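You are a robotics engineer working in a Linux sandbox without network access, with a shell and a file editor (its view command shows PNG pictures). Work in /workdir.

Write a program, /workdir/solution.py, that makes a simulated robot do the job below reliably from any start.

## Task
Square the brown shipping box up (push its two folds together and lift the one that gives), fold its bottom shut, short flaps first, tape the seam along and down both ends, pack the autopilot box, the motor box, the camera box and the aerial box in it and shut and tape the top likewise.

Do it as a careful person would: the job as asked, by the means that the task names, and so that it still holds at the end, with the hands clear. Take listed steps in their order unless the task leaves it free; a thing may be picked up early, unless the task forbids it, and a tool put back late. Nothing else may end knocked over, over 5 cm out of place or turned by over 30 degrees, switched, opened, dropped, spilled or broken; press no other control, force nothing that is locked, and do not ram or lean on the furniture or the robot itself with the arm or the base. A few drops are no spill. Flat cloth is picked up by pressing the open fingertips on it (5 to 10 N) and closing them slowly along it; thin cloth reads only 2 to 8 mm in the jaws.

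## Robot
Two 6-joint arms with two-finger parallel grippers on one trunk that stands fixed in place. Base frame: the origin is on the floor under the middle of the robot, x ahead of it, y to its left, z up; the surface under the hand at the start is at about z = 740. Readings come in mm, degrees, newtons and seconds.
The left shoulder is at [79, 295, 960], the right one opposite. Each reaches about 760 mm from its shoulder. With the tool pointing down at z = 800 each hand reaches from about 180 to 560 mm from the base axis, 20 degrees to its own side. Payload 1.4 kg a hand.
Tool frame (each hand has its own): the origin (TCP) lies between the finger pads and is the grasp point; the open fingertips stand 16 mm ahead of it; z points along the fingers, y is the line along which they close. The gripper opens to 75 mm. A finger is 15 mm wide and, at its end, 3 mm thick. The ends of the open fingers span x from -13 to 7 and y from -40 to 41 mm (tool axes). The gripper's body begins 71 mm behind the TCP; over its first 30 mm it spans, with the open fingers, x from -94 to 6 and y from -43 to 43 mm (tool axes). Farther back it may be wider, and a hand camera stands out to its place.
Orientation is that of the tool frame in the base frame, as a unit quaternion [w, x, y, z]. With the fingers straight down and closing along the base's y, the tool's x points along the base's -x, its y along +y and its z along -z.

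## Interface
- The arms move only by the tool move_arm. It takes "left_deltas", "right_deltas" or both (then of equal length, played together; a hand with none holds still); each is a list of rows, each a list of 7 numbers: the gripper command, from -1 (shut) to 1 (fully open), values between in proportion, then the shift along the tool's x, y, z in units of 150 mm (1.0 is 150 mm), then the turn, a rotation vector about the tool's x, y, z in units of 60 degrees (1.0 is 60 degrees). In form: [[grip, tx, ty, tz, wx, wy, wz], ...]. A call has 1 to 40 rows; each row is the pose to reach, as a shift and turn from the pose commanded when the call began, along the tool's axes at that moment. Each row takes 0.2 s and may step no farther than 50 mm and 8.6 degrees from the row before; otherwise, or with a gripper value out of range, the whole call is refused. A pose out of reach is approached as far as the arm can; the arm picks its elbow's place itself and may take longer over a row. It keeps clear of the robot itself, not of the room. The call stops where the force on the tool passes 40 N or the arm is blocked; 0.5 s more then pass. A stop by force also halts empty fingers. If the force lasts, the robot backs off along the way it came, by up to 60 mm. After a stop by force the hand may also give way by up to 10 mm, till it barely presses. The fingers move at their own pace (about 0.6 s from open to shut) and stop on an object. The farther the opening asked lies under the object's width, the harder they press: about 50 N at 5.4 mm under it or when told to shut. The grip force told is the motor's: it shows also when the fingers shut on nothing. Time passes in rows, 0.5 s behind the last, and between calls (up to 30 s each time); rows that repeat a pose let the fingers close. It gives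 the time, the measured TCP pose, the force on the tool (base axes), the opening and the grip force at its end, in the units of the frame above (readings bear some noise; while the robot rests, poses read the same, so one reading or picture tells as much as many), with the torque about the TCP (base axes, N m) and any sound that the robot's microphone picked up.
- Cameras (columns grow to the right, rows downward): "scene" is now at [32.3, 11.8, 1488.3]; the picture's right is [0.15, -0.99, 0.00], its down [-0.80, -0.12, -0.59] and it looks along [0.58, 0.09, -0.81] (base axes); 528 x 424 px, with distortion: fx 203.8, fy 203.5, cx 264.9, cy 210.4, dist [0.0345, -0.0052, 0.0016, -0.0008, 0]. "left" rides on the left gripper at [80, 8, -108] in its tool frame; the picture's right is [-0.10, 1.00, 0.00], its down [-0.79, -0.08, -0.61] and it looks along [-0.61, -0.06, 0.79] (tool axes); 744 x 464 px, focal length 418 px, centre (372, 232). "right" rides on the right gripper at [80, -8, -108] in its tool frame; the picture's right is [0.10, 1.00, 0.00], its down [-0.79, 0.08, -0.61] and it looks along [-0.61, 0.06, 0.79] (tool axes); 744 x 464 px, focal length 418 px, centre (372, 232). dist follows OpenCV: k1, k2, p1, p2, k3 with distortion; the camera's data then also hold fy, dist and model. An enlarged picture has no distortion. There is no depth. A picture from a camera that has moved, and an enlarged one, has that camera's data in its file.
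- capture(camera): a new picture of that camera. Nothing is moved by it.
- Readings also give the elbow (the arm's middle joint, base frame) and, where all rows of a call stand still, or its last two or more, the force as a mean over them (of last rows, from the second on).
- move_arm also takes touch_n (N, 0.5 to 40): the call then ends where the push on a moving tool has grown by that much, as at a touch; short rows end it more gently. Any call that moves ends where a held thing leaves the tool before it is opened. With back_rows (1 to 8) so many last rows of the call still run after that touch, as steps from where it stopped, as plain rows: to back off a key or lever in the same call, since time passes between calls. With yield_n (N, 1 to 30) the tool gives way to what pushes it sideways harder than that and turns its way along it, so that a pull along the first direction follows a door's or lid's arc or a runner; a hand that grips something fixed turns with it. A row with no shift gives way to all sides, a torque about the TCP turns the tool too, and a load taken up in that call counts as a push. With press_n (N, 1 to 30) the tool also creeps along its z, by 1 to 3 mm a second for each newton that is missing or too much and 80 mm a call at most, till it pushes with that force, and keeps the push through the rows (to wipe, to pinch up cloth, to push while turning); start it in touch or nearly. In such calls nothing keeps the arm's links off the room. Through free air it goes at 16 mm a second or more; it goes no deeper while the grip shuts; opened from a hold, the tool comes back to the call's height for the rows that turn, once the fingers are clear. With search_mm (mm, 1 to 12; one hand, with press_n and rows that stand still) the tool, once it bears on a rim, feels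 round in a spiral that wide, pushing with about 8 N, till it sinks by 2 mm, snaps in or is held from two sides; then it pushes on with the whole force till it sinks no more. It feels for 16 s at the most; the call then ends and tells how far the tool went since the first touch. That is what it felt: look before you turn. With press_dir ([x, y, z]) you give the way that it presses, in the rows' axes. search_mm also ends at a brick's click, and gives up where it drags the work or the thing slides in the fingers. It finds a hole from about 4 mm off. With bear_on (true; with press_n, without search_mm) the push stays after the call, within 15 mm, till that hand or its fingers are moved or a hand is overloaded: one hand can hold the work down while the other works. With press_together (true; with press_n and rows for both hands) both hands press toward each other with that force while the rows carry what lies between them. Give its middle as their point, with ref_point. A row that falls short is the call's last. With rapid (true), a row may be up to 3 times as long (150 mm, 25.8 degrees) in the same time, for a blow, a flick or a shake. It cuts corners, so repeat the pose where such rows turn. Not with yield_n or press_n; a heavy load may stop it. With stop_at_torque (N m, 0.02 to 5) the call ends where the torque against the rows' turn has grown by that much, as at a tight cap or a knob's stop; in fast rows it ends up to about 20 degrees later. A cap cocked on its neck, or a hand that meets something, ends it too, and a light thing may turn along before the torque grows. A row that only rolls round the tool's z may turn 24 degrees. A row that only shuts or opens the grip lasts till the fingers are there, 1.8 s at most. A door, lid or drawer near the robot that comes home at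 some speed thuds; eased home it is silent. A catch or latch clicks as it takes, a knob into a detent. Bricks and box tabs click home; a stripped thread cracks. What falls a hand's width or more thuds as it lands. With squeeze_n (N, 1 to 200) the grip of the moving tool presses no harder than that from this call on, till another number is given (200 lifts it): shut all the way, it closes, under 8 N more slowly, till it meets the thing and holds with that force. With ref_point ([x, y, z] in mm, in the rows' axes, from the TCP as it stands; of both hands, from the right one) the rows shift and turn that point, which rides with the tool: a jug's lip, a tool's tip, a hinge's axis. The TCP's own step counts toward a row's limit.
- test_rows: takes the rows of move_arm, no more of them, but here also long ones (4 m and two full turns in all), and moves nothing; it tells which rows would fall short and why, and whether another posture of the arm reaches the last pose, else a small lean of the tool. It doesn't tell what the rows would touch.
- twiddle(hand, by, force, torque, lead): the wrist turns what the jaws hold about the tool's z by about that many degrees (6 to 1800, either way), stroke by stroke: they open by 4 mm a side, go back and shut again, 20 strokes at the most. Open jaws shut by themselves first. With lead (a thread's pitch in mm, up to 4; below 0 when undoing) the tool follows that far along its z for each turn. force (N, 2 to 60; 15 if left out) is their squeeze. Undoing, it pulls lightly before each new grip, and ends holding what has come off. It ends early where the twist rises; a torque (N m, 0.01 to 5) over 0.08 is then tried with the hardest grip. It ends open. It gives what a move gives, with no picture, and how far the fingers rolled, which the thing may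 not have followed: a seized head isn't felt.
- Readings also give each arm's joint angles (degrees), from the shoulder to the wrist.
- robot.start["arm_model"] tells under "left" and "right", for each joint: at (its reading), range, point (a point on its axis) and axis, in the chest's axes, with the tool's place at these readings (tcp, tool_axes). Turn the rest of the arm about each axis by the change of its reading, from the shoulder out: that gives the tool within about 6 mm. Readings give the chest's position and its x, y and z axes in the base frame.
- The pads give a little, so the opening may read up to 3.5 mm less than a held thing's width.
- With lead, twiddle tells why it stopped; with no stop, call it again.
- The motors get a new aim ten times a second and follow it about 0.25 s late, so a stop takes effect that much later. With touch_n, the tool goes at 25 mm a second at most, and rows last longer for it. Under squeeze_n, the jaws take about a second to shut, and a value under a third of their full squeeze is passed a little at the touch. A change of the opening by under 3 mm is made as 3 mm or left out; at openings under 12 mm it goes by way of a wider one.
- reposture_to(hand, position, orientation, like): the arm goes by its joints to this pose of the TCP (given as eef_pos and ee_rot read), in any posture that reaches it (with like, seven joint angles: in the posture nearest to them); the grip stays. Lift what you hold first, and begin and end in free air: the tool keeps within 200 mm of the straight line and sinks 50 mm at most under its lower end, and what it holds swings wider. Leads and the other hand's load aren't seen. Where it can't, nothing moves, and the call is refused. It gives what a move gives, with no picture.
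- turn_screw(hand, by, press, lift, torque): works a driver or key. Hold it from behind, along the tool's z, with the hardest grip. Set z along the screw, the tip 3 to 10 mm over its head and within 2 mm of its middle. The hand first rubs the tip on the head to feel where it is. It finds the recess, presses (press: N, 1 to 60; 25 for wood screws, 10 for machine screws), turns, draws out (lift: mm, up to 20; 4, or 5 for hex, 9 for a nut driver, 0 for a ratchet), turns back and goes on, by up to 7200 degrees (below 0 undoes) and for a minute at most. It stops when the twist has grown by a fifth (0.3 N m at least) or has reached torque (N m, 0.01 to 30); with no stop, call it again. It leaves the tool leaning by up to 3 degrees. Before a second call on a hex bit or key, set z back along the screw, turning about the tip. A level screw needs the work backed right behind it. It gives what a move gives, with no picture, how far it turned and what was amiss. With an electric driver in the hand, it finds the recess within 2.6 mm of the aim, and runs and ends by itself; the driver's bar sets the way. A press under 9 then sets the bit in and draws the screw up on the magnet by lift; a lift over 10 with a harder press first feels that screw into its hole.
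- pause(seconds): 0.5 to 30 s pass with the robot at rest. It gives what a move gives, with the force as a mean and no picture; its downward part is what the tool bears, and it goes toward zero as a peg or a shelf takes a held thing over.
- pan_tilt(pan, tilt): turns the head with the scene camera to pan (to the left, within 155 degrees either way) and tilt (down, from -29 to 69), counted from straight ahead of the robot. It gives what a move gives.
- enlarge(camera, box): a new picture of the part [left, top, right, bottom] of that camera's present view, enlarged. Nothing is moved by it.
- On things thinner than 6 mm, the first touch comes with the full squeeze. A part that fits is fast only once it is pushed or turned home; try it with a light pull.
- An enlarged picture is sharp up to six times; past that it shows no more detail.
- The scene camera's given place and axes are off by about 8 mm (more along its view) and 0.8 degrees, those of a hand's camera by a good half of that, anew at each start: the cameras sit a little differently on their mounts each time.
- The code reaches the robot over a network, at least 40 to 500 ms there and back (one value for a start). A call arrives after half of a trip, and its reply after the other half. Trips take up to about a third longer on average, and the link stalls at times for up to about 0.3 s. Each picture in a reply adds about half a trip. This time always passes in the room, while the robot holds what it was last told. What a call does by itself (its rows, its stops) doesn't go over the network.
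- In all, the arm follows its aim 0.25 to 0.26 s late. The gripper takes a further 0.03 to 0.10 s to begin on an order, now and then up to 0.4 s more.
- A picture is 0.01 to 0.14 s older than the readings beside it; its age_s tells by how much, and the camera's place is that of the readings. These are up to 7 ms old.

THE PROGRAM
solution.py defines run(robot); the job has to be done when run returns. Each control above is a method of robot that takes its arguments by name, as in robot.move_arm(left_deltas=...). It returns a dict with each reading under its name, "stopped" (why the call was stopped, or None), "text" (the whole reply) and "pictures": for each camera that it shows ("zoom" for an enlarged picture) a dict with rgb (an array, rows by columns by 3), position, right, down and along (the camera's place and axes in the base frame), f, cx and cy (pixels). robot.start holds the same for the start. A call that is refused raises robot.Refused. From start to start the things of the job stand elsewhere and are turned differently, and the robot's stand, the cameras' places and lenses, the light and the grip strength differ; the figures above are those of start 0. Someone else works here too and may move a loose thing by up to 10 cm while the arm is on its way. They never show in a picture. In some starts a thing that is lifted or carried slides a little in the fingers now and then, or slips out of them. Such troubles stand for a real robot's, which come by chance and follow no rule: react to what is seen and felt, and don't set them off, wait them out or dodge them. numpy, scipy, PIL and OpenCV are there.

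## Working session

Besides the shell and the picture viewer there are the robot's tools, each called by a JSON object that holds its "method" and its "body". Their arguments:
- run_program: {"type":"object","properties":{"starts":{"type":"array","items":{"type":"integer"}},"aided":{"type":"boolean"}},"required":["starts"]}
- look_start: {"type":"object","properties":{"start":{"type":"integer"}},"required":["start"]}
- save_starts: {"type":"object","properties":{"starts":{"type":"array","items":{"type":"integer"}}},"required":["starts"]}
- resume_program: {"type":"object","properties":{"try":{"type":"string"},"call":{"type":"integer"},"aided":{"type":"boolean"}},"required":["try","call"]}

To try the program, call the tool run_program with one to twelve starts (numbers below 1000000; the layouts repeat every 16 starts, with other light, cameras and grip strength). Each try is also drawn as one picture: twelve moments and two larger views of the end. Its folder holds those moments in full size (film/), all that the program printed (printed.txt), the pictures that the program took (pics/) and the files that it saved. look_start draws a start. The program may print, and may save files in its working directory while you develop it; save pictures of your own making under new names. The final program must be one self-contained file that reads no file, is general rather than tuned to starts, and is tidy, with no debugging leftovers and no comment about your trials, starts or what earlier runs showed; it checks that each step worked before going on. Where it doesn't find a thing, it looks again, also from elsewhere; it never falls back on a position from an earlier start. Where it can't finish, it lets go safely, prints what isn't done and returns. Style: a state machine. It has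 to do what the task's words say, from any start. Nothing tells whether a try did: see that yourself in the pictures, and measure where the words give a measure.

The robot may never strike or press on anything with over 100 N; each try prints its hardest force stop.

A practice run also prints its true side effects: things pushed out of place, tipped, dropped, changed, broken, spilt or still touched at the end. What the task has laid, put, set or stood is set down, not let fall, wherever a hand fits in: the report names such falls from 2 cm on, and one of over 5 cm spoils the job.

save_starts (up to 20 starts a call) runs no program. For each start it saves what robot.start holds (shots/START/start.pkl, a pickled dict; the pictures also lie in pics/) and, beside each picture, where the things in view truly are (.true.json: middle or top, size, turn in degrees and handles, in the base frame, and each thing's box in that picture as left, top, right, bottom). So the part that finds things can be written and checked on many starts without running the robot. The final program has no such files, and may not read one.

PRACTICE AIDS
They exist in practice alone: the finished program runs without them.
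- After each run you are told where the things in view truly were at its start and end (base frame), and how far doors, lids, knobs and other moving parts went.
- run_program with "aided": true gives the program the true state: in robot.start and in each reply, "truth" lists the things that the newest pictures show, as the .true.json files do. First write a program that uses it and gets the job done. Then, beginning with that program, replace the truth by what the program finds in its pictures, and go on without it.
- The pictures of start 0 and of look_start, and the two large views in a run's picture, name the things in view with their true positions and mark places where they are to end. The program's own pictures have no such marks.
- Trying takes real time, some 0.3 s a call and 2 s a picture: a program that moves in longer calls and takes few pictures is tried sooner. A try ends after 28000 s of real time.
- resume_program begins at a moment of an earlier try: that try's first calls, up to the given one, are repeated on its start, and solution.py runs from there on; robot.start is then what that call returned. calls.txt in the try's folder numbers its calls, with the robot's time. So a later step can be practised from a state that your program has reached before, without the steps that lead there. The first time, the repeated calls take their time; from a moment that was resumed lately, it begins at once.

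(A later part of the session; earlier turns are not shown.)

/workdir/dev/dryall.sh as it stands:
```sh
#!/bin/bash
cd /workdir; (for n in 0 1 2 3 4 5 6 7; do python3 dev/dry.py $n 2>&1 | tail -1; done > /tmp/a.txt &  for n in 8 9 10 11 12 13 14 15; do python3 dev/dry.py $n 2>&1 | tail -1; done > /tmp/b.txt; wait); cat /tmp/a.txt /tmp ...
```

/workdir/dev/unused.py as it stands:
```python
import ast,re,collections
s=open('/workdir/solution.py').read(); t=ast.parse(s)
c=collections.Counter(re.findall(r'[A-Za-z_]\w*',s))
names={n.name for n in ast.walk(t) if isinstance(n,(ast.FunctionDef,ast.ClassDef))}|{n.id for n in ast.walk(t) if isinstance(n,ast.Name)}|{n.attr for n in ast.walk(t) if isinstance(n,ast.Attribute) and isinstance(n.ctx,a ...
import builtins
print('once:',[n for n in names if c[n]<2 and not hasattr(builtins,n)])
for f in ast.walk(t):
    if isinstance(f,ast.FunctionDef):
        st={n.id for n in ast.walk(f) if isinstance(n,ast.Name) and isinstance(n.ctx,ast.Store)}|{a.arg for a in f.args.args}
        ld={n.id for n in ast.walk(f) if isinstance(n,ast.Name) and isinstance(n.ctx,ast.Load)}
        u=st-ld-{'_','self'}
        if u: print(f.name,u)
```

```bash
cd /workdir; cat dev/build.sh; ls bak; wc -l src/*.py
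```

```text
#!/bin/bash
# build.sh final | build.sh "{'stand':0}" [TRY:CALL[:STATE] ...]
cd /workdir
cat src/*.py > solution.py
if [ "$1" = final ]; then sed -i -E '/^ *(log|snap)\(/d' solution.py; else
  echo "STOP_AT = ${1:-{\}}" >> solution.py; shift
  echo "RESUME = []" >> solution.py
  for a in "$@"; do IFS=: read t c s <<< "$a"; l=($(grep "^$c " runs/$t/state.txt | tail -1)); [ -z "${l[2]}" ] && echo NO STATE $a
    echo "RESUME += [('${l[0]}', '${s:-${l[1]}}', '${l[2]}')]" >> solution.py; done
  cat dev/z_dev.py >> solution.py
fi
python3 -m py_compile solution.py
solution_091.py
solution_096.py
solution_108.py
src_0020
src_0045
src_0110
src_0200
src_0300
src_0530
src_0645
src_0700
src_0745
src_0850
src_2115
   505 src/a_arm.py
   332 src/b_eye.py
   592 src/c_job.py
   636 src/d_job.py
    82 src/e_main.py
  2147 total
```

```bash
cd /workdir; dev/build.sh "{}" && timeout 550 dev/dryall.sh 2>&1 | tail -30; dev/build.sh final; python3 dev/unused.py; grep -nE "DEV|log\(|snap\(|truth|open\(|STOP_AT|RESUME" solution.py; awk '{ if (length($0) > m) m = length($0) } END { print m }' solution.py; wc -l solution.py
```

```text
0 cpu11 t832 c4 d2 p7 finish 
1 cpu10 t840 c5 d3 p5 finish 
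2 cpu9 t822 c5 d2 p5 finish 
3 cpu9 t816 c4 d2 p6 finish 
4 cpu9 t767 c3 d2 p5 finish 
5 cpu10 t799 c3 d2 p6 finish 
6 cpu10 t823 c5 d2 p5 finish 
7 cpu10 t820 c4 d2 p6 finish 
8 cpu10 t771 c2 d2 p6 finish 
9 cpu10 t826 c5 d2 p5 finish 
10 cpu9 t805 c4 d3 p5 finish 
11 cpu9 t822 c5 d2 p5 finish 
12 cpu9 t748 c2 d2 p5 finish 
13 cpu10 t830 c4 d2 p7 finish 
14 cpu10 t829 c4 d2 p6 finish 
15 cpu10 t812 c4 d2 p6 finish 
once: []
593:    logs = np.log(cv2.GaussianBlur(np.asarray(rgb, np.float32), (0, 0), 0.8) + 6)
137
2126 solution.py
```

```bash
cd /workdir; diff bak/solution_108.py <(cat src/*.py | sed -E '/^ *(log|snap)\(/d')
```

```text
580c580
< def small_box(name):
---
> def small_box(name, place=None):
584c584,586
<     return Thing(name, colour, cuboid, (length, width, height), *sorted(standing))
---
>     item = Thing(name, colour, cuboid, (length, width, height), *sorted(standing))
>     item.place = place
>     return item
1160,1161c1162,1163
<     def spots(self, item, keep_off, others):
<         """Free places for a small box, with room for the fingers; first those from which it can be packed at once."""
---
>     def spots(self, item, keep_off, others, final):
>         """Free places for a small box, with room for the fingers. First, or if `final` only, those that it can be packed from."""
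1176c1178
<                 else:
---
>                 elif not final:
1180,1192c1182,1185
<     def make_room(self, item):
<         """Shifts another small box if that leaves one a place to be packed from. Tells whether it did."""
<         flat, keep_off, others = small_box(item.name), [self.box.block()], [t for t in self.loose if t is not item]
<         free, best = (next(self.spots(flat, keep_off, things), None) for things in (others, []))
<         if not best or free and self.packing_grasp(flat, free, self.blocks(item)):
<             return False
<         room = Block(best, [flat.footprint(best, 33)])
<         return any(self.shift(t, keep_off + [room]) for t in others if room.distance(t.footprint(self.locate(t), 20)).min() == 0)
< 
<     def shift(self, item, keep_off):
<         """Carries a small box to a free place and lays it flat there. Tells whether there was a way."""
<         flat, blocks, places = small_box(item.name), self.blocks(item), []
<         spots = self.spots(flat, keep_off, [t for t in self.loose if t is not item])
---
>     def carrying(self, item, keep_off, others, final):
>         """A way to carry a small box to a free place among others: its grasp, that grasp as it is laid down, and the place."""
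>         flat, blocks, places = small_box(item.name), self.blocks(*self.loose) + [t.block() for t in others], []
>         spots = self.spots(flat, keep_off, others, final)
1195c1188
<         for count in (6, 400):
---
>         for count in (6, 400) * bool(ways):
1199,1202c1192,1216
<                     self.pick(item, grasp)
<                     self.put(item, laying, place)
<                     item.doubt, item.form = item.forms * item.tipped(), flat.form
<                     return True
---
>                     return grasp, laying, place
>         return None
> 
>     def carry(self, item, grasp, laying, place):
>         self.pick(item, grasp)
>         self.put(item, laying, place)
>         item.doubt, item.form = item.forms * item.tipped(), item.forms[0]
> 
>     def shift(self, item, keep_off, final=False):
>         """Carries a small box to a free place and lays it flat there. Tells whether there was a way."""
>         way = self.carrying(item, keep_off, [t for t in self.loose if t is not item], final)
>         if way:
>             self.carry(item, *way)
>         return bool(way)
> 
>     def make_room(self, item, keep_off, final=False):
>         """Shifts another small box that hinders the grasp of one, or takes up the place for it. Tells whether it did."""
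>         for other in [t for t in self.loose if t is not item]:
>             self.locate(other)
>             rest = [t for t in self.loose if t not in (item, other)]
>             way = self.carrying(item, keep_off, rest, final)
>             aside = way and self.carrying(other, keep_off, rest + [item, small_box(item.name, way[2])], False)
>             if aside and self.carrying(item, keep_off, rest + [small_box(other.name, aside[2])], final):
>                 self.carry(other, *aside)
>                 return True
1213c1227
<         for length, turn in product((70, 110), (0, 25, -25, 50, -50, 90, -90, 135, -135, 180)):
---
>         for length, turn in product((70, 110, 150), (0, 25, -25, 50, -50, 90, -90, 135, -135, 180)):
1219c1233
<                 for tilt, roll in product((10, 25, 40, 50, 58), (0, -90)):
---
>                 for tilt, roll in product((10, 25, 40, 50, 58, 66), (0, -90)):
1255a1270,1271
>         if h.error()[2] > 5:
>             rig.do(Leg({h: h.aim.shifted(UP * (h.error()[2] - 2))}, rows=2))
1271c1287,1288
<         if not (any(self.shift(item, lane) for item in in_way) or any(self.fetch(item) for item in in_way)):
---
>         if not (any(self.shift(item, lane) for item in in_way) or any(self.make_room(item, lane) for item in in_way)
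>                 or any(self.fetch(item) for item in in_way)):
1956a1974,1984
>     def uncover(self, item):
>         """Slides the shipping box off a small one that lies too near it to be grasped. Tells whether it did."""
>         def free(place):
>             return next(self.grasps(item, item.place, [self.box.block(place)]), None)
> 
>         goals = [self.packing.moved(way, 0) for way in (0, 100, 170)]
>         goals = [goal for goal in goals if not (free(self.box.place) or goal.near(self.box.place, 24, 7)) and free(goal)]
>         if goals:
>             self.slide(goals[0])
>         return bool(goals)
> 
1958c1986
<         """Puts the next small box in: on the floor, or on one that has fallen in."""
---
>         """Puts the next small box in, or brings it nearer to that. One that cannot be got at waits till last."""
1961c1989
<         h, rig, item = self.left, self.rig, self.loose[0]
---
>         item = self.loose[0]
1963,1966c1991
<         place = self.locate(self.box)
<         if not place.near(self.packing, 24, 7):
<             self.slide(self.packing)
<             return 'pack'
---
>         astray = not self.locate(self.box).near(self.packing, 24, 7)
1973,1976c1998,2010
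<         if not grasp or item.misses > 1 or item.tipped():
<             if not (self.make_room(item) or self.shift(item, [self.box.block()]) or self.fetch(item)):
<                 raise Trouble('the %s box cannot be reached' % item.name)
<             return 'pack'
---
>         keep_off = [self.box.block(), self.box.block(self.packing)]
>         if astray and self.packing_grasp(item, item.place, []):
>             self.slide(self.packing)
>         elif grasp and item.misses < 2 and not item.tipped():
>             self.insert(item, grasp)
>         elif not (self.shift(item, keep_off, True) or self.make_room(item, keep_off, True) or self.uncover(item) or self.fetch(item)):
>             self.loose.append(self.loose.pop(0))
>             raise Trouble('the %s box cannot be reached' % item.name)
>         return 'pack'
> 
>     def insert(self, item, grasp):
>         """Carries a small box in, and sets it on the floor, or on one that has fallen in."""
>         h, rig, place = self.left, self.rig, self.box.place
2005d2038
<         return 'pack'
2080c2113
< MOST_TROUBLES, MOST_VISITS = 20, 16
---
> MOST_TROUBLES, MOST_VISITS = 20, 24
```

```bash
cd /workdir; cp solution.py bak/solution_113.py; cp -r src bak/src_0910; sed -n 1950,2126p solution.py
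```

```text
        self.find_box()
        if not self.whole or self.tape_seen() < 0.95:
            return 'ready_gun'
        return 'turn' if self.end == 'bottom' else 'stow_gun'

    def tape_seen(self):
        """The share of the seam that shows the tape's colour."""
        view = self.look_for(self.box, self.box.solids()[0], 40)
        spots = grid(range(-100, 101, 4), range(-10, 11, 4), self.box.form[0] + CARD)
        shares = view.sample(view.any('orange'), self.box.place.all(spots)).mean(axis=1)
        return np.mean(shares > 0.4)

    # ------------------------------------------------------------ packing

    def fallen_in(self, item):
        """Whether a small box that is not to be seen on the table shows in the shipping box, to the left hand's camera."""
        h, place = self.left, self.box.place
        with suppress(Trouble):
            if self.box.block().distance(self.locate(item).p + UP * CARD) > 0:
                return False
        self.travel({h: Aim(place.at(-62, -42, 235), lean(place.yaw + 40, 5), 1.0)})
        view = self.eye.from_hand(h)
        return view.sample(view.any(item.colour), place.all(grid(range(-100, 101, 5), range(-65, 66, 5), 35))).mean() > 0.004

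    def uncover(self, item):
        """Slides the shipping box off a small one that lies too near it to be grasped. Tells whether it did."""
        def free(place):
            return next(self.grasps(item, item.place, [self.box.block(place)]), None)

        goals = [self.packing.moved(way, 0) for way in (0, 100, 170)]
        goals = [goal for goal in goals if not (free(self.box.place) or goal.near(self.box.place, 24, 7)) and free(goal)]
        if goals:
            self.slide(goals[0])
        return bool(goals)

    def pack(self):
        """Puts the next small box in, or brings it nearer to that. One that cannot be got at waits till last."""
        if not self.loose:
            return 'short_flaps'
        item = self.loose[0]
        self.park()
        astray = not self.locate(self.box).near(self.packing, 24, 7)
        if item.doubt and self.fallen_in(item):
            print('the %s box has fallen into the shipping box' % item.name)
            self.loose.remove(item)
            self.heap = max(self.heap, item.form[2])
            return 'pack'
        grasp = self.packing_grasp(item, self.locate(item), self.blocks(item))
        keep_off = [self.box.block(), self.box.block(self.packing)]
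        if astray and self.packing_grasp(item, item.place, []):
            self.slide(self.packing)
        elif grasp and item.misses < 2 and not item.tipped():
            self.insert(item, grasp)
        elif not (self.shift(item, keep_off, True) or self.make_room(item, keep_off, True) or self.uncover(item) or self.fetch(item)):
            self.loose.append(self.loose.pop(0))
            raise Trouble('the %s box cannot be reached' % item.name)
        return 'pack'

    def insert(self, item, grasp):
        """Carries a small box in, and sets it on the floor, or on one that has fallen in."""
        h, rig, place = self.left, self.rig, self.box.place
        self.pick(item, grasp)
        u, v, tilt, side, along = PACKING[item.name]

        def over(share, up):
            turn = place.R @ rx(side * share)
            middle = place.at(u - 8 * np.sign(u) * (1 - share), v * share, 2 * CARD + up + item.form[1] / 2 * abs(sin(side * share)))
            return Aim(middle - shift + turn @ (along, 0, grasp.point[2]), turn @ lean(0, max(tilt, (up - 140) / 3)), SHUT)

        shift = np.zeros(3)
        self.approach(self.box, {h: over(0.3, 195)})
        rig.settle(h)
        shift = self.sight_held(item, grasp)
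        way = [over(0.3, 188), over(0.45, 125), over(1, 58)]
        try:
            rig.do(*(Leg({h: aim}, step=18) for aim in way))
            rig.settle(h, tries=1)
            rig.go(Leg({h: over(1, 14)}, step=12), Leg({h: over(1, -3)}, step=6))
            if not grasp.holds(h) or h.p[2] > over(1, 15 + self.heap).p[2]:
                raise Trouble('the %s box does not get to the floor' % item.name)
        except Trouble:
            self.relax()
            rig.go(*(Leg({h: aim}, step=15) for aim in way[::-1] if aim.p[2] > h.aim.p[2] or aim is way[0]))
            raise
        h.bear()
        self.held, wide = None, gap(grasp.width + 9)
        self.loose.remove(item)
        rig.do(Leg({h: Aim(grip=wide)}, rows=3), Leg({h: over(1, 42 + self.heap).shifted(0, wide)}, step=12),
               Leg({h: over(0.4, 110).shifted(0, gap(20))}, step=20), {h: over(0.3, 190).shifted(0, gap(20))}, squeeze_n=FIRM)

    def finish(self):
        """Takes the hands clear, and makes sure that the tape still holds."""
        self.park()
        self.locate(self.box)
        return None if self.tape_seen() > 0.9 else 'ready_gun'

    # ------------------------------------------------------------ running

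    def relax(self):
        """Has both hands stop pushing, and stay where they are."""
        for h in self.hands:
            h.aim, h.bias = Aim(h.p, h.R, h.aim.grip), np.zeros(6)
        self.rig.go(Leg({h: h.aim for h in self.hands}, rows=3))
        for h in self.hands:
            self.rig.resync(h)

    def draw_back(self, h, *ways):
        """Shifts a hand by the first of these ways that it can go."""
        for way in ways:
            if h.leeway(h.aim.shifted(way / 2), h.aim.shifted(way)) > min(h.leeway(h.aim), 0.0):
                self.rig.go(Leg({h: h.aim.shifted(way)}, step=20))
                return

    def let_go(self):
        """Frees both hands gently, draws them back, and puts down what they hold."""
        self.pin = None
        self.relax()
        holder = self.held and (self.right if self.held is self.gun else self.left)
        if holder and holder.width < 12:
            holder.bear()
            holder = self.held = None
        for h in self.hands:
            if h is holder:
                out = -30 * self.box.place.R @ self.stretch.inward if self.stretch else UP * 30
                self.draw_back(h, out, UP * 20)
            elif h.point()[2] < TABLE + 290 and h.point()[0] > 190:
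                if h.width > 1.0 and h.aim.grip == SHUT:
                    self.rig.go(Leg({h: Aim(grip=gap(h.width + 22))}, rows=3), squeeze_n=FIRM)
                back = -50 * h.aim.R[:, 2]
                self.draw_back(h, back + UP * 15, back, UP * 50, back / 2)
        self.stretch = None
        if self.held is self.gun:
            self.stand_aside(self.left)
            self.leave_gun(self.gun.place)
        elif self.held:
            self.put(self.held, self.grasp, self.held.place)

    def run(self, state='calibrate'):
        visits, troubles, free = Counter(), 0, True
        while state and troubles < MOST_TROUBLES and visits[state, self.end] < MOST_VISITS:
            visits[state, self.end] += 1
            try:
                if not free:
                    self.let_go()
                    free = True
                state = getattr(self, state)()
            except (Trouble, self.rig.robot.Refused) as trouble:
                print('%s: %s' % (state, trouble))
                state = AFTER_TROUBLE.get(state, state) if free else state
                free, troubles = False, troubles + 1
        if state:
            self.give_up(state)

    def give_up(self, state):
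        steps = [step for step, (end, states) in enumerate(STEPS.values()) if state in states and end in (None, self.end)]
        print('not done: ' + ', '.join(list(STEPS)[min(steps, default=0):]))
        try:
            self.let_go()
            self.park()
        except (Trouble, self.rig.robot.Refused) as trouble:
            print('the hands are not clear: %s' % trouble)


MOST_TROUBLES, MOST_VISITS = 20, 24
AFTER_TROUBLE = {'square': 'check_square', 'overbend': 'check_square', 'stand': 'check_stand', 'long_flaps': 'swivel',
                 'hold': 'swivel', 'tape': 'ready_gun', 'tape_seam': 'ready_gun', 'tape_end': 'ready_gun',
                 'turn_over': 'check_over'}
SHUTTING = 'short_flaps', 'spread', 'ready_gun', 'swivel', 'long_flaps'
TAPING = 'hold', 'tape', 'tape_seam', 'tape_end', 'check_tape'
STEPS = {'square the box up': (None, ()), 'shut its bottom': ('bottom', ('stand', 'check_stand') + SHUTTING),
         'tape its bottom': ('bottom', TAPING), 'pack the small boxes': (None, ('turn', 'turn_over', 'check_over', 'spread', 'pack')),
         'shut its top': ('top', SHUTTING), 'tape its top': ('top', TAPING),
         'put the tape gun back': (None, ('stow_gun', 'finish'))}


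def run(robot):
    Job(robot).run()
```

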